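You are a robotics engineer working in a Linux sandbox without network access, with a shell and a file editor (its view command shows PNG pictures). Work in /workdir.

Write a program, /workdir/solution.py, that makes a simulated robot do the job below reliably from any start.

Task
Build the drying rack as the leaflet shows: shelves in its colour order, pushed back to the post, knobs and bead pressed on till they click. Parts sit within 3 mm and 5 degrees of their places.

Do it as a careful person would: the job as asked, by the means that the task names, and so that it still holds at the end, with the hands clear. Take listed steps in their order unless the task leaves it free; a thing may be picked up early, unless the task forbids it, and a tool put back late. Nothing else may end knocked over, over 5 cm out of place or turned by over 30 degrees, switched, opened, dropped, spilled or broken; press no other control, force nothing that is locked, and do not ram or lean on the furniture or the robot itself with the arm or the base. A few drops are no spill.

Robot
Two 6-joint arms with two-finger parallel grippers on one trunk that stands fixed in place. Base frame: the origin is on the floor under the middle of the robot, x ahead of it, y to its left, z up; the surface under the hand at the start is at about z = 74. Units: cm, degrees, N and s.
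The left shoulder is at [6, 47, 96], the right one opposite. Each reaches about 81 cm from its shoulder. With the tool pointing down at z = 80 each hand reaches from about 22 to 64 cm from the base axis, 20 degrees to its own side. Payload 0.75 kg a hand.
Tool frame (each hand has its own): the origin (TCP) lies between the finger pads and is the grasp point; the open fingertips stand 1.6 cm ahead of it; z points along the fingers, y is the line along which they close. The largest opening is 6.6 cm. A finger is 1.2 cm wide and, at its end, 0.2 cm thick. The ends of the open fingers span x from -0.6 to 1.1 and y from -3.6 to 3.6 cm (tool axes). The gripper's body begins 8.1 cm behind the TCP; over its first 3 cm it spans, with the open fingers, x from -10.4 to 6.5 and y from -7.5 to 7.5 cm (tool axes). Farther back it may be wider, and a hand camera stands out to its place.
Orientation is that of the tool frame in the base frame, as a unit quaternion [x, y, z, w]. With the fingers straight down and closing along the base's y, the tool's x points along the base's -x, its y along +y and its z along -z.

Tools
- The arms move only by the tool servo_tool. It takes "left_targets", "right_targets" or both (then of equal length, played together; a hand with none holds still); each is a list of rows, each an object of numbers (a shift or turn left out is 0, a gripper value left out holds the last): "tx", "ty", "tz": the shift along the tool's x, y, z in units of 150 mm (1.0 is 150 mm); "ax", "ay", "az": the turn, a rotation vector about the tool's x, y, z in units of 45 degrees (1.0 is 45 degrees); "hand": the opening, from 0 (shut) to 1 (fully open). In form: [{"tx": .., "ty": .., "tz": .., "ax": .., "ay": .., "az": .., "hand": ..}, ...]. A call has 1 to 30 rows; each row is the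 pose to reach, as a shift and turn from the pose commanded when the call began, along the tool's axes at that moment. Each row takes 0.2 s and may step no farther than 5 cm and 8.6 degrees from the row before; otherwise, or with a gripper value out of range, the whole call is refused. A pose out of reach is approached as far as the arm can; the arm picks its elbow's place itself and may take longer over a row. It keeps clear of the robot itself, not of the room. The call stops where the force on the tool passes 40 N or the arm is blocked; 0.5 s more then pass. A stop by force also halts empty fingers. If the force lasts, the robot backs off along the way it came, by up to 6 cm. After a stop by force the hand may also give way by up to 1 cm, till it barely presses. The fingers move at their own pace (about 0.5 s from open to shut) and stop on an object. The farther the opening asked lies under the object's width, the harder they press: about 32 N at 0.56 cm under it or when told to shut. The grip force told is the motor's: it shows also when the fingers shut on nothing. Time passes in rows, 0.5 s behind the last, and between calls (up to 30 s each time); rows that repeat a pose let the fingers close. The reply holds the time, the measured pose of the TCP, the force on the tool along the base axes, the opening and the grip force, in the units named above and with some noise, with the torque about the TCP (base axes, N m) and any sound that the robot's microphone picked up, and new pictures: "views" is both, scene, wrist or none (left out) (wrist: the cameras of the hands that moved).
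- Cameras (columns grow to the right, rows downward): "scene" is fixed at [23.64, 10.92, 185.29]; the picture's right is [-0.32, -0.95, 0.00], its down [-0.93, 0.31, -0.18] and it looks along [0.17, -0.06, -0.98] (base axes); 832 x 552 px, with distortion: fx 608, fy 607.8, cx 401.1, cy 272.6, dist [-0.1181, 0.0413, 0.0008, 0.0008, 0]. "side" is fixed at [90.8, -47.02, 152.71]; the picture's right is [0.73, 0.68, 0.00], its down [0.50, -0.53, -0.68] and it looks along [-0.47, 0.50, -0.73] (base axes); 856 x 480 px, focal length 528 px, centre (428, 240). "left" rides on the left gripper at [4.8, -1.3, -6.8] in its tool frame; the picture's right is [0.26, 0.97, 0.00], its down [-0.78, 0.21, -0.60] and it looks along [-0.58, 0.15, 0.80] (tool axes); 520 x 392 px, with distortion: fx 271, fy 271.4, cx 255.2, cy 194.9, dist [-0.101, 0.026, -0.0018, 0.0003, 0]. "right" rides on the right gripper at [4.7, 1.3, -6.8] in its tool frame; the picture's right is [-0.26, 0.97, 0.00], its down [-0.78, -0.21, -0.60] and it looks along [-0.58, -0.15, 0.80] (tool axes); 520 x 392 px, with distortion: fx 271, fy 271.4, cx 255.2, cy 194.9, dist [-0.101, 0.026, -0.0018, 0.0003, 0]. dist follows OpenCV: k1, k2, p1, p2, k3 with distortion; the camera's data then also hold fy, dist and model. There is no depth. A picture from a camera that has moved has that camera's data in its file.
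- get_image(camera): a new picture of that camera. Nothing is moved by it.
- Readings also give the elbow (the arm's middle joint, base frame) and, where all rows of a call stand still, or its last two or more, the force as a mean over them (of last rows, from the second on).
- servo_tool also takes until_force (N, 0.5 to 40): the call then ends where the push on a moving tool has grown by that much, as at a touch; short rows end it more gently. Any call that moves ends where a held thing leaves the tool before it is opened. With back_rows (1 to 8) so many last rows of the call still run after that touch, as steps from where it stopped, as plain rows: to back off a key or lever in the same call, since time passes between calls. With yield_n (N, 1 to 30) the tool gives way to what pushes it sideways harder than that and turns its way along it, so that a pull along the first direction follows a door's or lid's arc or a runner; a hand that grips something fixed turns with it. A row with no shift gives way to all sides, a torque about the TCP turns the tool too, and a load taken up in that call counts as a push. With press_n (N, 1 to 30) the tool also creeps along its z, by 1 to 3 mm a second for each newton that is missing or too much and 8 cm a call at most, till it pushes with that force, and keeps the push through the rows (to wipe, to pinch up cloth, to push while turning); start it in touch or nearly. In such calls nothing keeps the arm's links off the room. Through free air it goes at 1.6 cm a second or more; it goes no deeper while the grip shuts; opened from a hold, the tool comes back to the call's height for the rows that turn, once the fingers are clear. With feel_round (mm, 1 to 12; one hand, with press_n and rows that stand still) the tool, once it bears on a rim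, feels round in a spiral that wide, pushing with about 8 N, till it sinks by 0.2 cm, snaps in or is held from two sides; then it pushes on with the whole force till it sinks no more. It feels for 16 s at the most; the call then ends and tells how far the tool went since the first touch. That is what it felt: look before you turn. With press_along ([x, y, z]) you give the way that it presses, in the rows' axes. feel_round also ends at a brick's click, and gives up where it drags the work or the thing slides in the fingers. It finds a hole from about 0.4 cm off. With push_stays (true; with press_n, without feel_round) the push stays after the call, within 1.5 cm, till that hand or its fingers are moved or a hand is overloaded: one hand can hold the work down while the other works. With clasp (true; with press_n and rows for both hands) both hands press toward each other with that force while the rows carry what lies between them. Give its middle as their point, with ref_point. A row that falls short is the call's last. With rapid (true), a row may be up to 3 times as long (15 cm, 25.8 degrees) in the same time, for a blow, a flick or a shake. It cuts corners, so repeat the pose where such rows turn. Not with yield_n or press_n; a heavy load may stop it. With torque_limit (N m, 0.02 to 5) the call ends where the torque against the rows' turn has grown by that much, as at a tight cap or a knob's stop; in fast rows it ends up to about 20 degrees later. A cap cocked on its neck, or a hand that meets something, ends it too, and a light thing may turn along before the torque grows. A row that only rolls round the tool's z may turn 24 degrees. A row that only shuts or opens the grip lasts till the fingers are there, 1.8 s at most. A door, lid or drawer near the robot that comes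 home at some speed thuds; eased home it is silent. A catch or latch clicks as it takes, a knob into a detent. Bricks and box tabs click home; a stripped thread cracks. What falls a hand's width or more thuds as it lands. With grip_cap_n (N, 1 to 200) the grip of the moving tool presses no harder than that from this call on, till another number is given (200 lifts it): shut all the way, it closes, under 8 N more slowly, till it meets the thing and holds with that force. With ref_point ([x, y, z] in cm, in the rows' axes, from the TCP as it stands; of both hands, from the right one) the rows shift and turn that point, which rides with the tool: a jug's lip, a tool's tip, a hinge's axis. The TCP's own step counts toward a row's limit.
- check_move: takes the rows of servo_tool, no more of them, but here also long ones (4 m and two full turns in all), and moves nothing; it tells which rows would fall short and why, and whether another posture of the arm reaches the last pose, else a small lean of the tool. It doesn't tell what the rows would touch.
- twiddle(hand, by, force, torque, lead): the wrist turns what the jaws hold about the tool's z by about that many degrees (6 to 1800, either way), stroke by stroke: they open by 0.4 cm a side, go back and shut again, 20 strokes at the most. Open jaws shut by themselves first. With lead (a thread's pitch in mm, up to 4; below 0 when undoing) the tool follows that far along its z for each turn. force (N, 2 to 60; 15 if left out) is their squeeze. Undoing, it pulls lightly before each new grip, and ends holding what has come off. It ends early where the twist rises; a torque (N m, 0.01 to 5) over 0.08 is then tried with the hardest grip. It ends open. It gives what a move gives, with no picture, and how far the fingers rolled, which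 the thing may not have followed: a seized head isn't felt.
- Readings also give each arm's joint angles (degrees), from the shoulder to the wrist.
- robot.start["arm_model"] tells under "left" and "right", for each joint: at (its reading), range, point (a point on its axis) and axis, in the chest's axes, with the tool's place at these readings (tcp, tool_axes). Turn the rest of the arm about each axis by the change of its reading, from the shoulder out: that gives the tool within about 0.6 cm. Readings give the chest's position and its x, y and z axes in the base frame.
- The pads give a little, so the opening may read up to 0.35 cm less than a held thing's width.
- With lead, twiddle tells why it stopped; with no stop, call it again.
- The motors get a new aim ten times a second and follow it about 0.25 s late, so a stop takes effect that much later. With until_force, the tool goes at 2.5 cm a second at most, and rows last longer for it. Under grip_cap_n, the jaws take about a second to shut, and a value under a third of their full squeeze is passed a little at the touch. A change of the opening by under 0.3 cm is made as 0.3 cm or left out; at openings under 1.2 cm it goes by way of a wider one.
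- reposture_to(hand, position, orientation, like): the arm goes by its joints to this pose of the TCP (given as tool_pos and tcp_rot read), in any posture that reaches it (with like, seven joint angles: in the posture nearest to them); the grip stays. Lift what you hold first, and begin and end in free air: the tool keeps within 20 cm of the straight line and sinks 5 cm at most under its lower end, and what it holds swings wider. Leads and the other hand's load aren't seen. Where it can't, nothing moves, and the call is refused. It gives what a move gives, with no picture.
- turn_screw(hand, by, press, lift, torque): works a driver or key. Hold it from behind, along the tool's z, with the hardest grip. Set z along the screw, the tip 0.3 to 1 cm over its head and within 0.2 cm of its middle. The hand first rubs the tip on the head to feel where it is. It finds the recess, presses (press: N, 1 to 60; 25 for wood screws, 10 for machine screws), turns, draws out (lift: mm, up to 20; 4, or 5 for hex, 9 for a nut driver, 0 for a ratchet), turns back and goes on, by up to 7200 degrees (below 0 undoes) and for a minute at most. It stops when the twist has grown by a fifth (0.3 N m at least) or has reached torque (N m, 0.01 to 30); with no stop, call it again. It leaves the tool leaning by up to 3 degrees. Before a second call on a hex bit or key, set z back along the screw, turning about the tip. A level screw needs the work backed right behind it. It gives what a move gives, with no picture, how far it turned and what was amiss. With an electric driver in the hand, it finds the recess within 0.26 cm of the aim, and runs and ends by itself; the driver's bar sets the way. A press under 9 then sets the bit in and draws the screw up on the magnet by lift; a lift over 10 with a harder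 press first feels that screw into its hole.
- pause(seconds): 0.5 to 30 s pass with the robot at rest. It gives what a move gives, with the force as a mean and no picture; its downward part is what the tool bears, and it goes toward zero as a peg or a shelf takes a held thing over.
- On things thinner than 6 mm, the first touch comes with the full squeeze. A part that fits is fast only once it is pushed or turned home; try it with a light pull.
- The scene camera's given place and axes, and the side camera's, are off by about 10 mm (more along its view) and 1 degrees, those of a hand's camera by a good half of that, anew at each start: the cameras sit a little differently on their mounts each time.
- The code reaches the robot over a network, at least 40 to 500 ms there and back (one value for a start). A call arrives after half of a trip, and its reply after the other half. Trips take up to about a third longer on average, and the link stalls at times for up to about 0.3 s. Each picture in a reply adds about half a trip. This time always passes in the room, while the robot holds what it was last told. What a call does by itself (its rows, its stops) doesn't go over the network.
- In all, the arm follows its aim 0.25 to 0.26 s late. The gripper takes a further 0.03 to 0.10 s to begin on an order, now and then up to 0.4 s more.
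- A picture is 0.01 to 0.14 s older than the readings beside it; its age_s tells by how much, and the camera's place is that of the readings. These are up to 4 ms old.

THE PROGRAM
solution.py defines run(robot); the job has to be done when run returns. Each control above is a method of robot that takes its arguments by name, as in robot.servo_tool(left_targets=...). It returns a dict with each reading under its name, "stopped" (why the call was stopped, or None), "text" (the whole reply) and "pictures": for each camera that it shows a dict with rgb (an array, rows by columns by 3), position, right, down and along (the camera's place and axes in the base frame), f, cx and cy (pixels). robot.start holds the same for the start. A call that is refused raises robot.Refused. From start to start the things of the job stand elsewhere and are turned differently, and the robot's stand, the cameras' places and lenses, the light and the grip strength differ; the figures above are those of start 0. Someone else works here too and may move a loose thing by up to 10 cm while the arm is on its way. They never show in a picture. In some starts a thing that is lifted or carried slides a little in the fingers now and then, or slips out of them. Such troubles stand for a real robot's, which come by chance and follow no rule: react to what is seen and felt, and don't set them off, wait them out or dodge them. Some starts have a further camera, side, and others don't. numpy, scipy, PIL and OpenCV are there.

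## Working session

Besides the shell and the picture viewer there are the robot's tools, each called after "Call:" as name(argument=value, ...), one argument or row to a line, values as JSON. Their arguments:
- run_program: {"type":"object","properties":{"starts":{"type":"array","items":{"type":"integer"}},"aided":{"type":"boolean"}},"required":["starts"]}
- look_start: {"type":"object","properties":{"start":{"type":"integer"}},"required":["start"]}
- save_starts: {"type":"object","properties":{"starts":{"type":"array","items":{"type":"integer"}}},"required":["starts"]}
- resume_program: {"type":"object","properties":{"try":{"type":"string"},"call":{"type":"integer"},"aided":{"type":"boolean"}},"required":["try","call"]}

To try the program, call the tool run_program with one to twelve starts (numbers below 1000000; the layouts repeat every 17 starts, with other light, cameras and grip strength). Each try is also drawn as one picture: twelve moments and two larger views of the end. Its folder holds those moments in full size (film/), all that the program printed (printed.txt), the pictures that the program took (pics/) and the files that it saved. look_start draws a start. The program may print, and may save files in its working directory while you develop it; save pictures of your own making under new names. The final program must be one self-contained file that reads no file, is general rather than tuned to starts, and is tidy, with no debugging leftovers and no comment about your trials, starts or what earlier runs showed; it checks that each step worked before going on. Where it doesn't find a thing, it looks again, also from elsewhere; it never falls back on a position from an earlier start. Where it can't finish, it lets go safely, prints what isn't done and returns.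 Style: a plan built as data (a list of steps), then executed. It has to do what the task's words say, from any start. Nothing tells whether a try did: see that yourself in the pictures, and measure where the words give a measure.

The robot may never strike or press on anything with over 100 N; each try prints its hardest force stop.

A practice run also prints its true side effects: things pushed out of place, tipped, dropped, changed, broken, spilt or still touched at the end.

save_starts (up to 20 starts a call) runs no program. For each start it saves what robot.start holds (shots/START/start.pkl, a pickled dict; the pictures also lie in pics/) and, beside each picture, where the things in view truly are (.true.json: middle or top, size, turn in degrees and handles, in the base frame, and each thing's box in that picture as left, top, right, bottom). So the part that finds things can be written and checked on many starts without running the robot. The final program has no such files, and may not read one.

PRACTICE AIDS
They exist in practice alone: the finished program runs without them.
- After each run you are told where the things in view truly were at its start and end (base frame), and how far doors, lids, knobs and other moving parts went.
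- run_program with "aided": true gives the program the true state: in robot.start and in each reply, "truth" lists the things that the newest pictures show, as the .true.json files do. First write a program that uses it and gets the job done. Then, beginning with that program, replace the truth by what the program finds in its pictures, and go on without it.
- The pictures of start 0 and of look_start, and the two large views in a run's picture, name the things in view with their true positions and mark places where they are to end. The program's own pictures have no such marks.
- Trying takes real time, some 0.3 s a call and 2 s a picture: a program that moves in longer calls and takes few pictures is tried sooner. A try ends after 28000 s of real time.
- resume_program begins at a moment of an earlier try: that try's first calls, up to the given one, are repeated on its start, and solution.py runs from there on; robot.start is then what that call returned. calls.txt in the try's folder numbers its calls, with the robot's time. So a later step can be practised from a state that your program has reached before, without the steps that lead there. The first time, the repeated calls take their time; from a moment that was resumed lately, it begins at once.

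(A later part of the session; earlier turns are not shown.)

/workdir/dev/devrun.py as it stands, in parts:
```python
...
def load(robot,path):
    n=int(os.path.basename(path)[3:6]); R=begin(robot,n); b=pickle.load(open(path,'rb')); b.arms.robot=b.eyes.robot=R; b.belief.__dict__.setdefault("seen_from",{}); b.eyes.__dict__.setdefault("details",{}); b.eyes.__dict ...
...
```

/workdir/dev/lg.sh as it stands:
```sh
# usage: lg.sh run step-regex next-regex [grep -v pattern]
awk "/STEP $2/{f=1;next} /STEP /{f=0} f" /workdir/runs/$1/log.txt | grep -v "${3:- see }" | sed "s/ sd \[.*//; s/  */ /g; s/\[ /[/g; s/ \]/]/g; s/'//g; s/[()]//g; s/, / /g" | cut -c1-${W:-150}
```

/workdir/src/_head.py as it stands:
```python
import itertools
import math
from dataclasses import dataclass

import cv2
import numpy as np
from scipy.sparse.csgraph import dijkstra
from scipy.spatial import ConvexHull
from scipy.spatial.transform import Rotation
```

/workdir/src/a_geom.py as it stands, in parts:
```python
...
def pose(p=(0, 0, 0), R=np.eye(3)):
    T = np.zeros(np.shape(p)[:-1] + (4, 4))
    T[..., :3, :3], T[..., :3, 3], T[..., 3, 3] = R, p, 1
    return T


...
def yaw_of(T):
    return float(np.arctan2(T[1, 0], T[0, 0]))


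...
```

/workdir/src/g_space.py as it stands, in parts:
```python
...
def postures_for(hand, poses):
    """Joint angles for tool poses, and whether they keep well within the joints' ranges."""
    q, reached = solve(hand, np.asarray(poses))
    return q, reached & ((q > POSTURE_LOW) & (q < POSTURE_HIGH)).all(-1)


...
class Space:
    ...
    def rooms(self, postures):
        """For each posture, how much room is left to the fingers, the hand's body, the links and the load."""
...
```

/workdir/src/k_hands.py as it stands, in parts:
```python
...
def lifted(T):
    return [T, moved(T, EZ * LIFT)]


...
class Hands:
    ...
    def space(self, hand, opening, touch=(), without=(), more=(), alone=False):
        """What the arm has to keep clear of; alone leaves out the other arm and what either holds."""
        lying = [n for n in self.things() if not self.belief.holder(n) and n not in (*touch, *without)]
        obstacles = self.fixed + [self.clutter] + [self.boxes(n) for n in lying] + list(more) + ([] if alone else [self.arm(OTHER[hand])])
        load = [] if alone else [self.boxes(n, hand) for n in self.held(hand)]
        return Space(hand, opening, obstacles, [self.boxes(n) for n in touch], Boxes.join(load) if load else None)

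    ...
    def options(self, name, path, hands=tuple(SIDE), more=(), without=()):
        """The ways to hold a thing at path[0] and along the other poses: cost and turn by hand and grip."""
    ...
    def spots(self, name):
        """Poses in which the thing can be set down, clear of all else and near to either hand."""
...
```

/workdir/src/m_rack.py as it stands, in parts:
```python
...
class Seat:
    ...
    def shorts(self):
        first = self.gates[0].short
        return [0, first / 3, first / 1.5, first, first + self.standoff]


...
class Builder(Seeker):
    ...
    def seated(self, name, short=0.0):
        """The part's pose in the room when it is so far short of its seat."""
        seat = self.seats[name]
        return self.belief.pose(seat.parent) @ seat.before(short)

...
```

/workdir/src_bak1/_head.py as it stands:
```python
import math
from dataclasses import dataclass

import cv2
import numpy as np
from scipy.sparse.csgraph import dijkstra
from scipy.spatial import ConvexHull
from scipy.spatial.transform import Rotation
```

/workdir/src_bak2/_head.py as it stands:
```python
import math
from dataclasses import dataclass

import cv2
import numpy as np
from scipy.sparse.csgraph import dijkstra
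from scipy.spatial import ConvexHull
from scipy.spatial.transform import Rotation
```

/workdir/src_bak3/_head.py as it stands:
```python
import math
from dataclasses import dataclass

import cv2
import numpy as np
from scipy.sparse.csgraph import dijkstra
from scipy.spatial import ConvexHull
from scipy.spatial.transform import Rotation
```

```bash
cd /workdir && W=130 bash dev/lg.sh 039_start62 "rod" | head -150
```

```text
 184 336.7 note choice rod left cost 0.1 grip 5 stops 2
 190 348.6 miss take [0.02 0.17 0.04]
 192 351.0 note grip rod 2.05 for 2.11 force 32.7
 198 362.7 nose 17.39 [0. 0.03 -0.35] [0.47 0.9 0.19] [-0.6 0.0 3.1] lean -0.05
 198 362.7 note peck rod 14.7 [0. 0.08] mouth [0.05 -0.04 0.01]
 201 366.5 nose 15.41 [0. -0.08 -0.13] [-0.08 0.37 0.03] [-5.7 4.5 -1.6] lean -0.06
 202 369.7 nose 14.38 [0. 0.07 -0.37] [2.31 0.65 0.48] [2.6 -0.9 -0.8] lean -0.06
 204 369.7 nose 14.74 [0. 0.01 -0.36] [2.38 0.8 0.44] [2.6 -0.9 -0.8] lean 0.18
 205 375.2 note wiggled
 207 375.2 nose 14.47 [0. -0.09 -0.12] [1.8 0.04 0.22] [5.0 -2.5 -0.7] lean -0.04
 208 378.6 nose 14.24 [0. -0.01 -0.04] [0.03 0.16 -0.04] [-6.5 5.2 -1.9] lean -0.04
 210 378.6 nose 14.29 [0. -0.02 -0.05] [0.05 0.28 0.01] [-6.5 5.2 -1.9] lean -0.02
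 211 381.9 nose 13.28 [0. 0.02 -0.35] [2.29 0.62 0.62] [-1.3 1.7 -0.3] lean -0.02
 213 381.9 nose 13.69 [0. 0. -0.25] [2.23 0.18 0.65] [-1.3 1.7 -0.3] lean 0.44
 214 385.3 nose 13.00 [0. 0.07 -0.05] [0.18 0.28 0.3] [-7.3 5.4 -1.7] lean 0.44
 216 385.3 nose 13.25 [0. 0.04 -0.02] [0.02 0.13 0.28] [-7.3 5.4 -1.7] lean 0.65
 217 389.2 nose 8.70 [0. 0.11 -0.09] [0.14 -0.18 0.45] [-7.8 5.5 -2.5] lean 0.65
 219 389.2 nose 8.02 [0. 0.06 -0.03] [-0.13 -0.35 0.29] [-7.8 5.5 -2.5] lean 0.01
 220 393.1 nose 4.40 [0. 0.12 -0.07] [0.09 -0.11 -0.12] [-8.1 6.8 -1.6] lean 0.01
 222 393.1 nose 5.06 [-0. 0.08 -0.02] [0.03 -0.24 -0.06] [-8.1 6.8 -1.6] lean 0.67
 223 396.5 nose 4.25 [0. 0.17 -0.33] [2.66 -0.04 0.46] [5.5 -4.5 3.5] lean 0.67
 225 396.5 nose 3.90 [0. 0.12 -0.26] [2.59 -0.2 0.45] [5.5 -4.5 3.5] lean 0.35
 227 396.5 nose 3.82 [0. 0.1 -0.23] [2.66 -0.33 0.49] [5.5 -4.5 3.5] lean 0.34
 227 396.5 note peck rod 2.5 [0. 0.08] mouth [-0.02 -0.01 -0.01]
 230 401.8 nose 3.66 [-0. 0.08 -0.05] [0.04 -0.58 0.09] [-7.5 7.1 -3.2] lean 0.62
 231 405.7 nose 2.06 [0. 0.13 -0.15] [0.23 0.03 0.27] [-8.6 8.6 -3.0] lean 0.62
 233 405.7 nose 2.21 [-0. 0.12 -0.11] [0.07 -0.13 0.34] [-8.6 8.6 -3.0] lean 0.76
 234 408.8 nose 2.12 [-0. 0.19 -0.11] [0.4 -0.08 0.24] [3.6 -2.9 2.5] lean 0.76
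 236 408.8 nose 2.31 [-0. 0.12 0.33] [0.33 -1.5 0.21] [3.6 -2.9 2.5] lean 0.84
 237 414.3 note wiggled
 239 414.3 nose 1.35 [0. -0.01 -0.08] [1.28 0.28 0.09] [-4.8 4.4 -3.1] lean 0.02
 240 417.5 nose 1.10 [-0. 0.19 -0.14] [1.85 0.05 0.72] [-4.2 4.4 0.1] lean 0.02
 242 417.5 nose 1.16 [-0. 0.16 -0.1] [1.83 0.19 0.88] [-4.2 4.4 0.1] lean 0.08
 243 420.9 nose 0.20 [-0. 0.1 -0.04] [0.23 0.01 0.13] [-8.9 8.7 -2.8] lean 0.08
 245 420.9 nose 0.64 [-0. 0.05 0.01] [0.22 -0.15 0.11] [-8.9 8.7 -2.8] lean 0.56
 246 424.1 nose 0.52 [0. 0.13 -0.25] [1.94 0.77 -0.03] [-4.0 6.5 6.3] lean 0.56
 248 424.1 nose 0.67 [0. 0.09 -0.14] [1.84 0.49 0.16] [-4.0 6.5 6.3] lean 0.67
 249 429.6 note wiggled
 251 429.6 nose 0.68 [0. 0.03 -0.09] [0.88 0.76 0.33] [-3.6 4.0 -1.8] lean 0.72
 252 433.1 nose 0.07 [-0. 0.22 0.33] [0.46 0.25 0.12] [-10.5 14.2 2.1] lean 0.72
 254 433.1 nose 0.62 [-0. 0.13 0.07] [0.53 -0.24 0.44] [-10.5 14.2 2.1] lean 1.19
 255 438.6 note wiggled
 257 438.6 nose 0.57 [0. 0.1 -0.15] [0.35 0.9 0.21] [5.8 -4.6 3.7] lean 1.19
 258 442.3 nose -0.10 [-0. 0.28 0.13] [0.36 0.3 0.07] [-11.4 14.2 1.0] lean 1.19
 260 442.3 nose 0.46 [-0. 0.17 -0.] [0.4 0.06 0.44] [-11.4 14.2 1.0] lean 1.73
 261 447.8 note wiggled
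 263 447.8 nose 0.52 [-0. 0.12 0.02] [0.07 0.2 0.21] [-7.0 9.4 -4.3] lean 1.68
 263 447.8 note peck rod 2.5 [0. 0.08] mouth [-0.02 -0.02 -0.02]
 266 452.9 nose 1.54 [-0. 0.09 0.08] [-0.04 0.17 0.29] [-6.9 8.4 -4.2] lean 0.04
 269 457.6 nose 3.15 [0. -0.05 0.02] [-0.16 1.31 -0.37] [-6.9 7.3 -3.4] lean 0.10
 270 461.0 nose 2.03 [0. 0.1 -0.11] [1.9 -0.03 0.37] [0.8 -0.5 3.8] lean 0.10
 272 461.0 nose 2.68 [-0. 0.09 0.25] [1.32 -1.18 0.79] [0.8 -0.5 3.8] lean 0.78
 273 466.4 note wiggled
 275 466.4 nose 2.44 [-0. -0.28 0.57] [-0.06 -2.43 -0.19] [3.1 -1.2 -3.7] lean 0.69
 275 466.4 note peck rod 2.5 [0.06 0.16] mouth [-0.02 -0.02 -0.01]
 278 471.1 nose 2.43 [-0. 0.11 0.22] [-0.14 -0.68 0.38] [-6.8 7.7 -2.7] lean 0.22
 281 475.6 nose 3.10 [-0. 0.06 0.29] [0.61 -1.28 0.87] [-6.6 7.9 -1.6] lean 0.09
 282 478.9 nose 2.02 [-0. 0.15 0.07] [-0.18 -0.59 0.54] [-7.9 7.4 -2.5] lean 0.09
 284 478.9 nose 2.06 [-0. 0.07 0.11] [-0.48 -0.64 0.46] [-7.9 7.4 -2.5] lean 0.10
 285 482.2 nose 1.10 [-0. 0.11 0.17] [-0.03 -0.73 0.28] [-7.3 7.8 -1.0] lean 0.10
 287 482.2 nose 1.39 [-0. 0.06 0.15] [-0.09 -0.71 0.22] [-7.3 7.8 -1.0] lean 0.37
 288 485.5 nose 0.94 [-0. 0.16 0.06] [1.69 -0.52 0.64] [4.6 -3.7 5.5] lean 0.37
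 290 485.5 nose 1.32 [-0. 0.13 0.12] [1.62 -0.68 0.66] [4.6 -3.7 5.5] lean 0.72
 291 491.0 note wiggled
 293 491.0 nose 1.38 [-0. 0.02 0.18] [1.49 -0.25 0.49] [-6.6 6.5 -3.5] lean 0.81
 294 494.4 nose 0.71 [-0. 0.13 0.07] [-0.12 -0.47 0.24] [-7.9 10.4 -2.8] lean 0.81
 296 494.4 nose 0.66 [-0. 0.02 0.06] [-0.2 -0.39 0.05] [-7.9 10.4 -2.8] lean 0.80
 297 497.6 nose 0.60 [-0. 0.16 -0.03] [0.93 0.04 0.17] [3.9 0.5 9.7] lean 0.80
 299 497.6 nose 0.65 [-0. 0.11 0.] [0.92 -0.14 0.18] [3.9 0.5 9.7] lean 0.86
 300 500.8 nose 0.36 [-0. 0.09 0.18] [-0.16 -0.22 0.26] [-11.2 12.7 0.0] lean 0.86
 302 500.8 nose 0.66 [-0. 0.06 0.11] [-0.27 -0.36 0.28] [-11.2 12.7 0.0] lean 1.11
 303 506.3 note wiggled
 305 506.3 nose 0.65 [-0. 0.03 0.11] [-0.79 -0.34 0.3] [-5.6 8.2 -2.8] lean 1.02
 306 510.0 nose 0.15 [-0. 0.15 0.42] [-0. -0.38 0.07] [-10.8 13.8 1.2] lean 1.02
 308 510.0 nose 0.58 [-0. 0.09 0.1] [-0.24 -0.16 0.33] [-10.8 13.8 1.2] lean 1.39
 309 515.5 note wiggled
 311 515.5 nose 0.58 [-0. 0.1 -0.03] [-0.75 0.37 0.22] [2.0 1.8 4.5] lean 1.24
 311 515.5 note peck rod 2.5 [-0.1 0.05] mouth [-0.02 -0.02 -0.01]
 314 520.6 nose 2.12 [0. -0.12 -0.14] [-0.23 1.18 -0.49] [-8.4 7.9 -3.8] lean 0.26
 317 525.2 nose 3.29 [-0. 0.06 0.05] [-0.81 0.24 -0.27] [-7.1 6.9 -2.9] lean 0.33
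 318 528.9 nose 2.02 [-0. -0. 0.1] [0.14 -0.38 -0.1] [-7.5 7.3 -1.9] lean 0.33
 320 528.9 nose 2.34 [-0. -0.05 0.14] [0.03 -0.39 -0.02] [-7.5 7.3 -1.9] lean 0.60
 321 534.4 note wiggled
 323 534.4 nose 2.40 [-0. -0.12 0.09] [-0.19 -1. 0.04] [3.0 -1.4 1.4] lean 0.60
 323 534.4 note peck rod 2.5 [0.09 0.05] mouth [-0.02 -0.02 -0.01]
 326 538.9 nose 2.91 [-0. 0.06 -0.] [-0.29 -0.12 0.56] [-6.1 7.6 -2.6] lean 0.34
 327 542.2 nose 1.93 [-0. 0.09 0.03] [0.02 -0.19 0.39] [-7.0 9.6 -3.9] lean 0.34
 329 542.2 nose 2.63 [-0. 0.11 0.14] [-0.05 -0.76 0.56] [-7.0 9.6 -3.9] lean 1.01
 330 547.8 note wiggled
 332 547.8 nose 2.35 [0. 0.07 -0.08] [0.46 -0.31 0.52] [2.6 -1.3 0.2] lean 0.79
 333 551.1 nose 2.03 [0. 0.17 -0.15] [2.17 0.11 0.62] [1.4 0.5 0.1] lean 0.79
 335 551.1 nose 2.35 [-0. 0.09 0.42] [1.92 -1.8 0.57] [1.4 0.5 0.1] lean 1.06
 336 556.5 note wiggled
 338 556.5 nose 1.91 [-0. 0.01 0.11] [0.28 -0.16 0.36] [-7.9 7.3 -2.6] lean 0.95
 339 559.7 nose 1.00 [-0. 0.07 0.02] [-0.01 0.2 0.3] [-8.3 9.3 -3.5] lean 0.95
 341 559.7 nose 1.19 [-0. 0.08 0.03] [-0.2 0.41 0.58] [-8.3 9.3 -3.5] lean 1.02
 342 563.0 nose 0.42 [-0. 0.15 0.36] [0.05 0.11 0.44] [-11.4 14.2 0.6] lean 1.02
 344 563.0 nose 0.82 [-0. 0.09 0.08] [0.28 -0.2 0.51] [-11.4 14.2 0.6] lean 1.39
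 345 568.6 note wiggled
 347 568.6 nose 0.74 [0. 0.1 -0.12] [0.36 1.04 0.36] [3.9 -2.4 0.6] lean 1.35
 347 568.6 note peck rod 2.5 [-0.06 0.16] mouth [-0.02 -0.02 -0.01]
 350 573.5 nose 2.47 [-0. -0.13 0.13] [-0.1 -0.17 -0.6] [-7.4 7.9 -2.7] lean 0.70
 353 578.0 nose 3.14 [-0. -0.05 0.14] [0.34 -0.55 -0.02] [-7.4 8.4 -1.9] lean 0.78
 354 581.3 nose 2.03 [-0. 0.01 0.2] [-0.06 -0.84 -0.08] [-6.8 7.8 -2.2] lean 0.78
 356 581.3 nose 2.33 [-0. 0. 0.18] [-0.1 -0.81 -0.02] [-6.8 7.8 -2.2] lean 1.04
 357 586.8 note wiggled
 359 586.8 nose 2.07 [-0. -0.05 0.13] [0.09 -0.62 -0.04] [6.1 -4.0 3.3] lean 0.95
 360 590.3 nose 1.14 [-0. 0.08 0.08] [0.1 -0.48 0.11] [-7.6 9.3 -1.9] lean 0.95
 362 590.3 nose 1.37 [-0. 0.03 0.09] [0.11 -0.28 0.3] [-7.6 9.3 -1.9] lean 1.10
 363 595.7 note wiggled
 365 595.7 nose 1.19 [-0. -0.08 0.1] [-0.43 0.34 -0.31] [-0.8 1.7 -1.5] lean 0.91
 366 599.0 nose 0.46 [-0. 0.21 0.13] [2.21 -0.14 -0.07] [2.5 -0.3 9.7] lean 0.91
 368 599.0 nose 0.69 [-0. 0.16 0.02] [2.36 0.16 0.29] [2.5 -0.3 9.7] lean 1.13
 369 604.4 note wiggled
 371 604.4 nose 0.67 [-0. 0.01 0.] [1.11 0.08 0.07] [5.3 -3.0 2.0] lean 1.04
 372 607.7 nose 0.27 [-0. 0.15 0.38] [0.13 -0.47 0.13] [-9.5 13.4 1.2] lean 1.04
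 374 607.7 nose 0.64 [-0. 0.08 0.11] [-0.17 -0.09 0.14] [-9.5 13.4 1.2] lean 1.39
 375 613.2 note wiggled
 377 613.2 nose 0.61 [-0. 0.03 0.03] [-1.21 0.25 0.09] [-3.5 5.4 -2.1] lean 1.32
 377 613.2 note peck rod 2.5 [-0. -0.02] mouth [-0.02 -0.01 -0.02]
 380 618.3 nose 2.11 [0. -0.08 -0.14] [-0.55 1.36 -0.11] [-7.0 7.3 -3.5] lean 0.47
 383 622.9 nose 3.09 [-0. -0.06 0.14] [-0.2 -0.45 0.18] [-6.7 6.9 -1.2] lean 0.46
 384 626.1 nose 1.93 [-0. 0.1 -0.02] [-0.23 0.11 0.13] [-7.0 7.6 -1.9] lean 0.46
 386 626.1 nose 2.07 [0. 0.04 -0.03] [-0.24 0.33 0.17] [-7.0 7.6 -1.9] lean 0.58
 387 629.4 nose 0.96 [-0. 0.08 -0.04] [0.03 0.25 0.06] [-6.9 7.3 -2.5] lean 0.58
 389 629.4 nose 0.94 [0. -0.01 -0.03] [0.05 0.31 0.09] [-6.9 7.3 -2.5] lean 0.61
 390 632.6 nose 0.06 [-0. 0.09 0.04] [2.76 -0.05 0.29] [2.7 -2.9 2.0] lean 0.61
 392 632.6 nose 0.39 [-0. 0.11 0.03] [2.41 -0.02 0.48] [2.7 -2.9 2.0] lean 0.91
 393 636.2 nose 0.13 [-0. 0.13 -0.04] [-0.04 0.46 0.16] [-10.2 10.8 -1.7] lean 0.91
 395 636.2 nose 0.42 [-0. 0.1 -0.03] [-0.06 0.48 0.3] [-10.2 10.8 -1.7] lean 1.12
 396 641.7 note wiggled
 398 641.7 nose 0.48 [0. 0.01 -0.04] [-0.87 -0.04 -0.21] [-0.3 2.6 -0.2] lean 1.12
 399 645.1 nose 0.23 [-0. 0.26 -0.13] [1.88 0.81 -0.1] [3.6 0.2 9.5] lean 1.12
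 401 645.1 nose 0.50 [-0. 0.18 -0.05] [1.87 0.34 0.17] [3.6 0.2 9.5] lean 1.32
 402 650.6 note wiggled
 404 650.6 nose 0.46 [0. -0.01 -0.02] [0.95 0.29 -0.2] [4.0 -0.3 4.8] lean 1.27
 404 650.6 TROUBLE the rod does not go in
 412 665.1 nose 15.12 [-0. -0.32 0.09] [-0.31 0.76 0.21] [1.4 -1.2 2.2] lean -0.12
 412 665.1 note peck rod 14.7 [0. 0.08] mouth [-0.11 -0.03 0.02]
 415 669.4 nose 15.34 [-0. -0.14 0.14] [-0.51 -0.41 -0.09] [3.3 -0.7 1.4] lean -0.11
 416 672.6 nose 14.18 [0. -0.12 -0.15] [1.85 0.14 0.27] [2.7 -1.5 0.4] lean -0.11
 418 672.6 nose 14.35 [0. -0.12 -0.14] [1.71 0.16 0.33] [2.7 -1.5 0.4] lean -0.04
 419 675.9 nose 14.16 [0. -0.03 -0.25] [2.1 0.05 0.56] [2.9 -1.2 -0.2] lean -0.04
 421 675.9 nose 14.33 [0. 0.03 -0.36] [4.52 0.52 0.88] [2.9 -1.2 -0.2] lean 0.07
 422 679.2 nose 13.10 [-0. 0.01 0.07] [-0.12 0.14 -0.1] [-5.7 3.9 -1.5] lean 0.07
 424 679.2 nose 13.54 [-0. 0.02 0.02] [0.31 0.25 0.] [-5.7 3.9 -1.5] lean 0.58
 425 682.5 nose 12.96 [0. 0.04 -0.12] [1.17 0.15 0.4] [4.3 -0.9 0.6] lean 0.58
 427 682.5 nose 13.33 [0. 0.01 -0.12] [1.01 0.15 0.36] [4.3 -0.9 0.6] lean 0.94
 428 687.9 note wiggled
 430 687.9 nose 12.81 [0. -0.02 -0.11] [1.26 1.38 0.09] [-4.9 1.3 -3.3] lean 0.62
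```

```bash
cd /workdir && W=170 bash dev/lg.sh 039_start62 "blue shelf" XXX | head -48 | grep -v "see scene"; echo; W=170 bash dev/lg.sh 039_start65 "yellow shelf" XXX | head -16; grep -h "left the tool" runs/*/log.txt | grep '!' | cut -c1-120; grep -l "left the tool" runs/*/log.txt
```

```text
 573 906.7 note choice blue shelf left cost 0.3 grip 2 stops 3
 575 913.7 see left blue shelf sup 0.80 n 404 far 12 sur 1 [0.05 -0.04 -0.11 0.68 0.01 0.06]
 578 919.1 miss take [0.21 0.02 -0.01]
 580 921.5 note grip blue shelf 3.28 for 3.38 force 32.8
 582 923.6 see left blue shelf sup 0.68 n 306 far 7 sur 1 [0.05 0.02 -0.05 0.64 -0.06 0.34]
 583 926.7 ! servo_tool stopped in row 5 left hand: the held thing left the tool; the commanded pose is now the measured one {}
 583 926.7 TROUBLE the move was hindered: stopped in row 5 left hand: the held thing left the tool; the commanded pose is now the measured one
 594 946.0 spot scene blue shelf [0.63 0.48 0.18] [34.24 28.65 74.3] 
 594 946.0 note choice blue shelf left cost 1.5 grip 2 stops 3
 596 952.0 see left blue shelf sup 0.84 n 228 far 11 sur 1 [0.11 0.02 -0.09 0.13 0.71 0.82]
 600 958.2 miss take [0.03 0.01 0.04]
 601 959.4 note grip blue shelf 3.28 for 3.38 force 33.2
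 603 961.5 see left blue shelf sup 0.66 n 326 far 7 sur 1 [-0.03 0.09 -0.08 0.92 0.23 -0.09]
 606 970.2 see left blue shelf sup 0.74 n 323 far 7 sur 6 [-0.03 -0.03 0. -0.18 0.24 -0.09]
 612 978.7 see left blue shelf sup 0.84 n 363 far 11 sur 0 [-0.03 -0.01 -0.04 -0.1 -0.08 -0.04]
 612 978.7 note choice blue shelf left cost 0.4 grip 30 stops 2
 614 981.7 see left blue shelf sup 0.76 n 549 far 13 sur 0 [0.02 -0.03 0. -0.06 0.1 0.07]
 618 987.9 miss take [-0.16 0.07 0.12]
 620 990.9 note grip blue shelf 3.28 for 3.38 force 32.9
 622 992.9 see left blue shelf sup 0.74 n 571 far 8 sur 2 [0.07 -0.06 -0.01 -0.23 0.06 0.4]
 626 1006.2 see left blue shelf sup 0.75 n 581 far 8 sur 6 [0.01 0.04 0.01 0.13 0.15 0.12]
 626 1006.2 nose 14.40 [-0.5 0. 8.76] [0.24 1.38 0.14] [-1.3 2.4 2.0] lean 0.00
 628 1009.0 see left blue shelf sup 0.73 n 584 far 8 sur 1 [0.01 0.01 0.01 0.06 0.03 0.1]
 629 1009.0 see right base sup 0.47 n 446 far 28 sur 8 [-0.19 0.07 -0.04 0.55 0.13 0.01]
 629 1009.0 see right blue shelf sup 0.61 n 905 far 25 sur 5 [0.19 -0.03 0.1 0.18 -0.05 0.3]
 629 1009.0 see right mouth sup 0.52 n 101 far 30 sur 1 [-0.05 -0.03 -0.06 0.01 0.06 0.04]
 629 1009.0 nose 12.72 [-0.16 0. 1.62] [0.35 0.35 -0.35] [-0.1 -0.9 2.5] lean 0.00
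 629 1009.0 note peck blue shelf 11.4 [0. 0.08] mouth [0.03 -0.05 -0.01]
 631 1012.9 see left blue shelf sup 0.73 n 582 far 8 sur 0 [0.02 -0.01 0.02 0.05 0.08 0.11]
 632 1012.9 see right base sup 0.48 n 447 far 28 sur 1 [-0.01 -0.02 -0.04 0.34 0.14 -0.04]
 632 1012.9 see right blue shelf sup 0.64 n 806 far 27 sur 1 [0. -0.03 0.09 0.22 -0.04 0.11]
 632 1012.9 nose 12.03 [-0.29 0. -0.01] [-0.21 0.51 0.03] [-2.8 5.1 1.5] lean 0.00
 634 1016.9 see left blue shelf sup 0.72 n 581 far 8 sur 0 [0.01 -0.01 0.02 0.01 0.11 0.1]
 635 1016.9 see right base sup 0.48 n 445 far 28 sur 0 [-0.01 -0.03 -0.04 0.28 0.1 -0.01]
 635 1016.9 see right blue shelf sup 0.64 n 809 far 27 sur 1 [-0.01 -0.04 0.07 0.17 -0.06 0.09]
 635 1016.9 nose 12.00 [0.15 0. 0.23] [-0.11 -0.25 0.08] [0.7 0.3 0.3] lean 0.00
 636 1021.0 nose 10.24 [0.17 0. 0.25] [-0.11 -0.98 -0.33] [-0.2 0.6 1.0] lean 0.00
 637 1021.0 see left blue shelf sup 0.72 n 578 far 8 sur 0 [0.01 -0.01 0.01 0.15 0.17 0.11]
 638 1021.0 see right base sup 0.46 n 441 far 28 sur 1 [-0. -0.02 -0.05 0.35 0.16 -0.02]
 638 1021.0 see right blue shelf sup 0.62 n 686 far 27 sur 1 [0.01 -0.04 0.08 0.24 -0.13 -0.05]

 481 862.2 TROUBLE the yellow shelf cannot be taken to its place as it lies
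 486 871.3 see scene base sup 0.62 n 392 far 103 sur 0 [-0.02 0.03 -0. -0.01 0.03 0.11]
 486 871.3 see scene left board sup 0.86 n 253 far 110 sur 1 [-0.08 0.05 -0.06 0.16 0.2 -0.06]
 486 871.3 see scene right board sup 0.74 n 242 far 124 sur 2 [-0.04 0.02 -0.08 0.07 -0.08 0.04]
 486 871.3 see scene yellow shelf sup 0.83 n 496 far 113 sur 1 [0.02 0.02 0.04 0.19 -0.22 0.02]
 486 871.3 see scene red shelf sup 0.70 n 381 far 122 sur 74 [0.29 -0.11 -0.01 0.4 -0.53 -3.3]
 489 875.9 spot scene yellow shelf [0.56 0.39 0.19] [34.77 38.18 74.39] 
 489 875.9 see scene yellow shelf sup 0.84 n 488 far 113 sur 0 [0.11 -0.02 0.09 0.49 -0.18 -0.17]
 489 875.9 note choice yellow shelf left cost 3.4 grip 9 stops 2
 491 881.8 see left yellow shelf sup 0.84 n 888 far 17 sur 3 [-0.17 0.22 -0.33 2.22 0.59 -0.12]
 494 887.3 miss take [-0.04 0.02 -0.05]
 495 888.7 note grip yellow shelf 3.30 for 3.38 force 25.1
 497 890.8 see left yellow shelf sup 0.79 n 586 far 14 sur 1 [0.04 0.05 0.01 -0.3 0.15 -0.34]
 500 900.3 see left base sup 0.47 n 198 far 31 sur 2 [-0.08 -0.02 -0.01 0.14 -0.21 -0.29]
 500 900.3 see left yellow shelf sup 0.75 n 582 far 14 sur 1 [-0.02 0. 0.03 0.03 -0.06 0.01]
 500 900.3 nose 14.64 [-0.36 -0. 2.03] [0.02 0.8 -0.31] [-3.4 8.7 -1.2] lean 0.00
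 405  760.9    ! servo_tool stopped in row 6 (left hand): the held thing left the tool; the commanded pose is now the me
 583  926.7    ! servo_tool stopped in row 5 (left hand): the held thing left the tool; the commanded pose is now the me
runs/034_start78/log.txt
runs/039_start62/log.txt
```

```bash
cd /workdir && cat src/l_seek.py src/c_hand.py
```

```text
# ------------------------------------------------------- looking for things

LOOKOUTS = [(x, y * side, TABLE) for y in (14, 44) for x in (40, 60) for side in SIDE.values()]
GUESSED = spread((0.4, 0.4, 0.6), (3, 3, 2.5))
LIES = [np.eye(3)] + [about(2, yaw * DEG) @ about(0, tilt * DEG) for tilt, step in ((22, 60), (90, 15))
                      for yaw in range(0, 360 if tilt < 90 else 180, step)]


class Seeker(Hands):
    """Finds things: at the start, and when they have been moved or have fallen."""

    def __init__(self, robot):
        super().__init__(robot)
        self.overhead = [camera for camera in ("scene", "side") if camera in robot.start["pictures"]]
        self.decoys, self.lost, self.unexamined = [], set(), set()

    def free_hands(self, point):
        """The hands that hold nothing, the nearest to a point first."""
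        return sorted((hand for hand in SIDE if not self.held(hand)), key=lambda hand: norm(point - shoulder(hand)))

    def stand_aside(self):
        for hand in self.free_hands(np.zeros(3)):
            self.rest(hand, ASIDE)

    def approach(self, points, far, way=None):
        """Bring some hand's camera to where it sees the points, and tell which."""
        for hand in self.free_hands(np.reshape(points, (-1, 3)).mean(0)):
            self.make_way(hand, [pose(np.reshape(points, (-1, 3)).mean(0) + EZ * far / 2, UPSIDE_DOWN[:3, :3])])
            if self.watch(hand, points, far, way):
                return hand
        return None

    def pictures(self, *places):
        """Pictures to search: from above with the arms aside, then from the hands, over some places and all about."""
        for camera in self.overhead * 2:
            self.stand_aside()
            yield camera, self.eyes.picture(camera)
        for place in (*places, *LOOKOUTS):
            hand = self.approach(np.array(place), 28, -EZ)
            if hand:
                yield hand, self.eyes.picture(hand)

    def guesses(self, camera, view, name):
        """Where a picture may show a thing that lies about: how likely each pose is, and the pose."""
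        eye, kind = self.belief.pose(camera + " camera"), KINDS[name]
        if name == "leaflet":
            return [(1.0, sweep_leaflet(view, eye))]
        if name in BOARDS:
            found = sweep_outline(view, eye, name, np.eye(4), (FACING - 0.5, FACING + 0.5), 6)
            return [(score, moved(T, EZ * TABLE)) for score, T in found if T[1, 3] * SIDE[name.split()[0]] > 0]
        if is_small(name):
            found = sweep_colour(view, eye, name, 8)
        else:
            flip = shift(*kind.shape.centre) @ turn(EX if name == "rod" else EZ, np.pi) @ shift(*-kind.shape.centre)
            found = [(score, T @ other) for rest in kind.rests for score, T in sweep_outline(view, eye, name, rest, (0, 2 * np.pi), 4)
                     for other in ([np.eye(4), flip] if name in ("base", "rod") else [np.eye(4)])]
            if name in HOLDERS:
                found.append((0.4, moved(self.belief.pose(HOLDERS[name][0]) @ HOLDERS[name][1], -EZ * (TABLE + BOARD))))
        others = Boxes.join(self.boxes(n) for n in self.things() if n not in BOARDS and not self.belief.rides(n, name)
                            and (not is_small(name) or n == "leaflet" or n.split()[0] == name.split()[0]))
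        kept = []
        for score, T in found:
            place = apply(T, kind.shape.centre) * [1, 1, 0]
            place[2] = self.ground(place)
            if not others.hides(eye[:3, 3], place[None], 0.3 * is_small(name))[0]:
                score -= 0.5 * sum(norm((place - decoy)[:2]) < 2.0 for other, decoy in self.decoys if other == name)
                kept.append((score - 0.5 * self.clutter.hides(eye[:3, 3], place[None], 2.0)[0], moved(T, EZ * place[2])))
        return kept

    def spot(self, camera, view, name, least=0.15):
        """Search a picture for a thing, and take it into the belief if it is there."""
        belief, eye = self.belief, camera + " camera"
        found, back, known = self.guesses(camera, view, name), inv(belief.pose(eye)), name in belief.local
        if not is_small(name):
            axes, (shape, screens) = twice(back[:3, :3]), self.eyes.model(camera, name)
            cov = axes @ GUESSED @ axes.T * (6 if name == "leaflet" else 1)
            found += [(0.4, belief.pose(name))] if known else []
            fits = [(score, fit_shape(view, shape, back @ T, cov, screens)) for score, T in found]
            found = [(score * 0.5 + match.support - 0.65, belief.pose(eye) @ match.pose) for score, match in fits
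                     if match is not None and match.support > SURE and len(match.points) > 30 and score > 0.15]
        score, T = max(found, key=lambda item: item[0], default=(-np.inf, None))
        trace("spot", camera, name, sorted([round(float(s), 2) for s, _ in found])[::-1][:3], T)
        if score < least * is_small(name):
            return False
        belief.put(name, back @ T, spread(0.5, 1) if is_small(name) else spread(1.0, 2), eye)
        belief.attach(name, None)
        if name in ("base", "leaflet", *BOARDS):
            level = flat(*T[:2, 3], TABLE + KINDS[name].rests[0][2, 3], yaw_of(T))
            belief.assume(None, name, level, FLAT * (25 if name == "leaflet" else 1))
        elif "shelf" in name and T[2, 3] < TABLE + 2:
            level = flat(*T[:2, 3], self.ground(T[:3, 3]), yaw_of(T))
            belief.assume(None, name, level, spread((50, 50, 0.08), (1, 1, 500)) * (36 if known else 1))
        if is_small(name):
            self.unexamined.add(name)
        else:
            self.eyes.see(camera, view, name)
        return True

    def find(self, name):
        """Look for a thing until it is found, first where it last was."""
        last = [apply(self.belief.pose(name), KINDS[name].shape.centre)[:2].tolist() + [TABLE]] if name in self.belief.local else []
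        for camera, view in self.pictures(*last):
            if self.spot(camera, view, name) and (not is_small(name) or self.examine(name)):
                return
        raise Trouble("the %s cannot be found" % name)

    def survey(self):
        """See where everything is. Knobs that are hidden now are looked for when their turn comes."""
        belief = self.belief
        self.stand_aside()
        view = self.eyes.picture("scene")
        hidden = [name for name in (*BOARDS, "leaflet", "base", *[colour + " shelf" for colour in COLOURS])
                  if not self.spot("scene", view, name)]
        for name in hidden:
            self.find(name)
        for name, (board, T) in HOLDERS.items():
            belief.put(name, T, spread((0.15, 0.15, 0.05), (0.5, 0.5, 1.5)), board)
            belief.attach(name, None)
        for name in HOLDERS:
            if not is_small(name) and self.eyes.see("scene", view, name) is False:
                belief.loosen(name, SHIFTED)
        self.note_clutter(view)
        for colour in COLOURS:
            self.spot("scene", view, colour + " knob", 0.55)
        self.fixed = [FURNITURE]
        for hand in SIDE:
            if self.watch(hand, apply(belief.pose("base"), KINDS["base"].shape.corners[::3]), 26):
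                self.eyes.look(hand, "base", hand + " board")
            self.rest(hand)

    def review(self):
        """The loose things that a picture from above shows to be gone from their places."""
        self.stand_aside()
        view = self.eyes.picture("scene")
        return [name for name in self.things() if self.belief.parent[name] is None and name != "leaflet"
                and not is_small(name) and "panel" not in name and self.eyes.see("scene", view, name) is False]

    def note_clutter(self, view):
        """Mind what else lies on the table, beyond the boards."""
        eye = self.belief.pose("scene camera")
        places = clutter_in(view, eye)
        left, right = [self.belief.pose(board)[1, 3] for board in BOARDS]
        known = Boxes.join([self.boxes(name) for name in self.things()] + [self.arm(hand) for hand in SIDE])
        places = places[~known.hides(eye[:3, 3], places, 2.0) & (np.abs(places[:, 0] - 55) < 26)
                        & ((places[:, 1] > left + BOARD_HALF[0] + 2) | (places[:, 1] < right - BOARD_HALF[0] - 2))]
        self.clutter = Boxes.of(*[(x - 2, x + 2, y - 2, y + 2, TABLE, TABLE + 9) for x, y, _ in places])

    def read_leaflet(self):
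        """The colours of the shelves from the lowest up."""
        for camera in (*self.overhead, *SIDE):
            if camera in SIDE:
                T = self.belief.pose("leaflet") @ LEANING
                self.rest(OTHER[camera])
                self.watch(camera, apply(T, ICONS), 32, -T[:3, 2])
            view = self.eyes.picture(camera)
            if self.eyes.see(camera, view, "leaflet"):
                order = colour_order(view, self.belief.pose("leaflet", camera + " camera"))
                if order:
                    return order
        raise Trouble("the leaflet cannot be read")

    def close_up(self, name, way):
        """Look at a small round part from near by: for each way that it may lie, how well that fits, and the fit."""
        belief, middle = self.belief, self.belief.pose(name)[:3, 3]
        hand = self.approach(middle + np.array([(0, 0, 0.9), (1, 0, 0), (-1, 0, 0), (0, 1, 0), (0, -1, 0)]), 16, way)
        if not hand:
            return None
        view, eye = self.eyes.picture(hand), hand + " camera"
        self.eyes.see(hand, view, min(BOARDS, key=lambda board: norm(belief.pose(board)[:3, 3] - middle)))
        spots = [T[:3, 3] + EZ * TABLE for score, T in sweep_colour(view, belief.pose(eye), name, 4) if score > 0.2]
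        middle = min(spots, key=lambda spot: norm(spot - middle), default=None)
        if middle is None or norm(middle - belief.pose(name)[:3, 3]) > 5:
            return None
        back, screens = inv(belief.pose(eye)), self.eyes.screens(hand, [name])
        sight = middle + EZ * 0.4 - belief.pose(eye)[:3, 3]
        middle = middle + EZ * 0.4 + sight / sight[2] * (self.ground(middle) - TABLE - 0.3)
        fits = [fit_shape(view, KINDS[name].shape, back @ pose(middle, R), spread(0.3, 5), screens, 2) for R in LIES]
        scores = np.array([(m.support - 0.004 * m.cost + overlap(view, name, m.pose)) / 2 if m else 0 for m in fits])
        trace("note", "fits %s" % scores)
        return (hand, view, scores, fits) if scores.max() > 0.62 else None

    def examine(self, name):
        """See how a small round part lies and at which end its hole is; False if it is not there."""
        belief, looks, way = self.belief, [], -EZ
        axes = np.array(LIES)[:, :, 2]
        for attempt in range(4):
            look = self.close_up(name, way)
            if not look and not looks:
                self.decoys.append((name, belief.pose(name)[:3, 3]))
                return False
            looks += [look] if look else []
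            scores = np.sum([scores for _, _, scores, _ in looks], axis=0) + 0.04 * (axes[:, 2] > 0.99)
            best = scores.argmax()
            slants = [unit(inv(fits[best].pose)[:3, 3])[2] if fits[best] else 0 for *_, fits in looks]
            clearest = np.abs(slants).argmax()
            _, view, _, fits = looks[clearest]
            flip = UPSIDE_DOWN if hole_shows(view, name, fits[best].pose) == (slants[clearest] > 0) else np.eye(4)
            if look and look[3][best]:
                hand, view, _, fits = look
                belief.put(name, fits[best].pose @ flip, spread(0.4, 5), hand + " camera")
                belief.attach(name, None)
                self.settle(name)
                self.eyes.see(hand, view, name)
            lead = scores[best] - scores[np.abs(axes @ axes[best]) < 0.75].max()
            trace("note", "lie %d lead %.2f slant %.2f" % (best, lead, slants[clearest]))
            if abs(slants[clearest]) > 0.55 and lead > 0.05:
                break
            outward = unit((belief.pose(name)[:3, 3] - shoulder(looks[0][0])) * [1, 1, 0])
            level = axes[best] * np.sign(axes[best] @ outward) if axes[best][2] < 0.5 else outward
            way = 3 * unit(level * (-1) ** attempt - 0.8 * EZ)
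        self.unexamined.discard(name)
        self.clutter = self.clutter[np.linalg.norm(self.clutter.centres[:, :2] - belief.pose(name)[:2, 3], axis=1) > 4.5]
        return True

    def settle(self, name):
        """Take it that a small round part lies on the table or a board, unless it is seen well above them."""
        T = self.belief.pose(name)
        upright = abs(T[2, 2]) > 0.7
        rest = self.ground(T[:3, 3]) + KINDS[name].shape.corners[:, 2 if upright else 0].max()
        if T[2, 3] < rest + 1.3:
            level = frame(np.r_[T[:2, 3], rest], EZ * np.sign(T[2, 2]) if upright else T[:3, 2] * [1, 1, 0], T[:3, 1] + 1e-6)
            tilted = gap(T, level)[1] > 12 * DEG
            self.belief.assume(None, name, level, spread((50, 50, 0.3), (8, 8, 500)) if tilted else spread((50, 50, 0.15), (2, 2, 500)))
# ---------------------------------------------------------------- the hand

OPEN = 6.6
TIP = 1.6
CAMERA_MOUNT = {
    "left": pose([4.77, -1.27, -6.85], rot(np.array([-31.0, -23.97, 72.43]) * DEG)),
    "right": pose([4.79, 1.18, -6.88], rot(np.array([-25.55, -33.43, 100.75]) * DEG)),
}


def finger_point(way, back, edge, outer=0):
    """A point of a shut finger, so far back from its tip, on its -x (0) or +x (1) edge."""
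    x = (-0.11 - 0.365 * back, 0.87 + 0.198 * back)[edge]
    return x, way * (0.102 * back + outer * (0.2 + 0.336 * back)), TIP - back


def finger_shape(way):
    wedge = Solid([finger_point(way, b, e, o) for b in (0, 8) for e in (0, 1) for o in (0, 1)], True)
    knuckle = Solid([(x, way * y, z) for x, z in ((1.6, -2.7), (2.3, -3.3), (2.65, -4.2), (2.65, -7), (0, -7))
                     for y in (0.6, 3.0)], True)
    shape = Shape([], lines=[(finger_point(way, 0.15, 0), finger_point(way, 5, 0)),
                             (finger_point(way, 0.15, 1, 1), finger_point(way, 3, 1, 1))]
                  + [(finger_point(way, 0, 0), finger_point(way, 0, 1))] * 2, blank=[wedge, knuckle])
    return shape


FINGERS = {way: finger_shape(way) for way in (-1, 1)}


def finger_screens(mount, opening):
    """The fingers as they stand before a hand's camera."""
    return [(FINGERS[way], inv(mount) @ shift(y=way * opening / 2), 0.12) for way in (-1, 1)]


def finger_boxes(opening):
    spans = []
    for near, far in ((0, 0.4), (0.4, 0.9), (0.9, 1.6), (1.6, 2.6), (2.6, 3.8), (3.8, 5.0), (5.0, 7.0), (7.0, 8.8)):
        low, high = {7.0: (-2.8, 2.8), 8.8: (-2.2, 2.0)}.get(far, [finger_point(1, far, edge)[0] for edge in (0, 1)])
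        inner, outer = finger_point(1, near, 0)[1], min(finger_point(1, far, 0, 1)[1], 2.9)
        spans += [(low, high, way * (opening / 2 + inner), way * (opening / 2 + outer), TIP - far, TIP - near)
                  for way in (-1, 1)]
    return Boxes.of(*spans)


HAND_BODY = Boxes.join([
    Boxes.of((-2.1, 1.6, -7.6, 7.6, -9.7, -7.0), (1.6, 6.5, -2.4, 2.4, -9.0, -6.6), (-4.2, 1.6, -2.6, 2.6, -13.3, -8.0),
             (-7.5, -4.0, -2.2, 2.2, -13.3, -11.2), (-3.8, 3.8, -3.8, 3.8, -22.5, -13.0), margin=0.4),
    Boxes.of((-2.2, 2.2, -2.2, 2.2, -1.2, 1.2), margin=0.4).at(shift(-8.8, 0, -11.2) @ turn(EY, 25 * DEG))])


def link_boxes(hand, postures):
    """The upper arm and the forearm in each of the postures."""
    _, points, directions = chain(hand, np.array(postures))
    along, across = unit(points[:, 2:4] - points[:, 1:3]), directions[:, 1:3]
    axes = np.stack([np.cross(across, along), across, along], -1).reshape(-1, 3, 3)
    halves = np.tile([[4.5, 4.5, 18.5], [3.2, 3.5, 17.5]], (len(postures), 1))
    return Boxes((points[:, 2:4] + points[:, 1:3]).reshape(-1, 3) / 2, axes, halves, np.ones(len(axes)))
```

```bash
cd /workdir/dev && cat lib.py && cat > t61.py <<'EOF'
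from devrun import *
b=pickle.load(open('/workdir/runs/039_start65/ck_481_yellow_shelf.pkl','rb'))
n='yellow shelf'; T=b.belief.pose(n); print(T[:3,3],yaw_of(T)/DEG,T[:3,2])
o=b.options(n,lifted(T)); print({k:round(v[0],1) for k,v in o.items()})
p=[b.seated(n,d) for d in b.seats[n].shorts()]; o=b.options(n,p); print({k:round(v[0],1) for k,v in o.items()})
print(len(b.spots(n)))
sp=b.space('left',4.68,without=[n],alone=True)
for i,g in enumerate(KINDS[n].grips):
    q,good=postures_for('left',T@g.tool); print(i,good,(q/DEG).round(),sp.rooms([q]).ravel())
EOF
python t61.py | head -50
```

```text
import glob,os
_here='/workdir/src'
for _f in ['_head.py']+sorted(os.path.basename(f) for f in glob.glob(_here+'/[a-y]_*.py')):
    exec(compile(open(_here+'/'+_f).read(),_here+'/'+_f,'exec'),globals())
import pickle,json,sys,time
np.set_printoptions(precision=2,suppress=True,linewidth=200)
[34.67 38.23 74.  ] -16.799639715241348 [0.   0.01 1.  ]
{}
{('left', 4): np.float64(3.6), ('left', 5): np.float64(3.7), ('left', 6): np.float64(1.1), ('left', 7): np.float64(1.1), ('left', 8): np.float64(0.2), ('left', 9): np.float64(0.1), ('left', 10): np.float64(0.0), ('left', 11): np.float64(0.0), ('left', 12): np.float64(0.1), ('left', 13): np.float64(0.1), ('left', 14): np.float64(0.2), ('left', 15): np.float64(0.2), ('left', 16): np.float64(0.3), ('left', 17): np.float64(0.3), ('left', 22): np.float64(6.2), ('left', 24): np.float64(2.3), ('left', 25): np.float64(2.2), ('left', 26): np.float64(0.5), ('left', 27): np.float64(0.5), ('left', 28): np.float64(0.1), ('left', 29): np.float64(0.1), ('left', 30): np.float64(0.1), ('left', 31): np.float64(0.1), ('left', 32): np.float64(0.2), ('left', 33): np.float64(0.2), ('left', 34): np.float64(0.4), ('left', 35): np.float64(0.4), ('right', 4): np.float64(2.1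), ('right', 5): np.float64(1.0), ('right', 6): np.float64(0.9), ('right', 7): np.float64(0.4), ('right', 8): np.float64(0.2), ('right', 9): np.float64(0.0), ('right', 10): np.float64(0.1), ('right', 11): np.float64(0.1), ('right', 12): np.float64(0.1), ('right', 13): np.float64(0.1), ('right', 14): np.float64(0.2), ('right', 15): np.float64(0.2), ('right', 16): np.float64(0.3), ('right', 17): np.float64(0.3), ('right', 22): np.float64(2.2), ('right', 23): np.float64(0.8), ('right', 24): np.float64(1.1), ('right', 25): np.float64(0.1), ('right', 26): np.float64(0.4), ('right', 27): np.float64(0.1), ('right', 28): np.float64(0.1), ('right', 29): np.float64(0.1), ('right', 30): np.float64(0.1), ('right', 31): np.float64(0.1), ('right', 32): np.float64(0.2), ('right', 33): np.float64(0.2), ('right', 34): np.float64(0.4), ('right', 35): np.float64(0.4)}
24
0 True [-23.  21. 132. -35.  30. 115.] [-0.44  0.6   3.  ]
1 True [-21.  21. 132. -35.  30. -64.] [-0.46 -1.76  3.  ]
2 True [-28.  21. 131. -18.  28.  94.] [-0.43  1.9   3.  ]
3 True [-27.  21. 131. -18.  28. -84.] [-0.44 -0.05  3.  ]
4 True [-34.  21. 129.  -1.  29.  74.] [-0.42  3.    3.  ]
5 True [ -32.   21.  130.   -1.   29. -105.] [-0.42  1.48  3.  ]
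6 True [-36.  22. 128.   6.  31.  65.] [-0.42  3.    3.  ]
7 True [ -35.   21.  129.    7.   31. -114.] [-0.42  2.24  3.  ]
8 True [-39.  23. 127.  13.  34.  57.] [-0.43  3.    3.  ]
9 True [ -38.   22.  128.   13.   34. -122.] [-0.42  2.95  3.  ]
10 True [-41.  24. 126.  18.  37.  51.] [-0.44  3.    3.  ]
11 True [ -40.   23.  126.   18.   37. -128.] [-0.43  3.    3.  ]
12 True [-43.  25. 124.  22.  40.  45.] [-0.45  3.    3.  ]
13 True [ -42.   24.  125.   22.   40. -134.] [-0.43  3.    3.  ]
14 True [-48.  28. 121.  28.  47.  37.] [-0.47  3.    3.  ]
15 True [ -47.   27.  122.   28.   47. -142.] [-0.44  3.    3.  ]
16 True [-51.  32. 117.  32.  55.  31.] [-0.49  2.81  3.  ]
17 True [ -50.   31.  118.   32.   54. -148.] [-0.45  3.    3.  ]
18 True [-20.  21. 132. -34.  30. 117.] [-0.45 -0.64  3.  ]
19 True [-19.  21. 132. -34.  30. -62.] [-0.47 -1.77  3.  ]
20 True [-26.  20. 131. -18.  28.  97.] [-0.44  0.67  3.  ]
21 True [-25.  20. 131. -18.  28. -82.] [-0.45 -0.06  3.  ]
22 True [-31.  21. 130.  -1.  29.  76.] [-0.43  1.92  3.  ]
23 True [ -30.   21.  130.   -1.   29. -102.] [-0.43  1.47  3.  ]
24 True [-34.  21. 129.   7.  31.  67.] [-0.43  2.49  3.  ]
25 True [ -33.   21.  129.    7.   31. -112.] [-0.43  2.23  3.  ]
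26 True [-37.  22. 128.  13.  33.  59.] [-0.44  3.    3.  ]
27 True [ -35.   22.  128.   13.   33. -120.] [-0.43  2.93  3.  ]
28 True [-39.  23. 127.  18.  36.  52.] [-0.45  3.    3.  ]
29 True [ -38.   22.  127.   19.   36. -127.] [-0.44  3.    3.  ]
30 True [-41.  24. 125.  23.  39.  46.] [-0.46  3.    3.  ]
31 True [ -40.   24.  126.   23.   39. -133.] [-0.44  3.    3.  ]
32 True [-46.  27. 122.  29.  46.  38.] [-0.48  3.    3.  ]
33 True [ -45.   26.  123.   30.   46. -142.] [-0.45  3.    3.  ]
34 True [-49.  31. 119.  33.  53.  31.] [-0.5  3.   3. ]
35 True [ -49.   30.  120.   34.   53. -148.] [-0.46  3.    3.  ]
```

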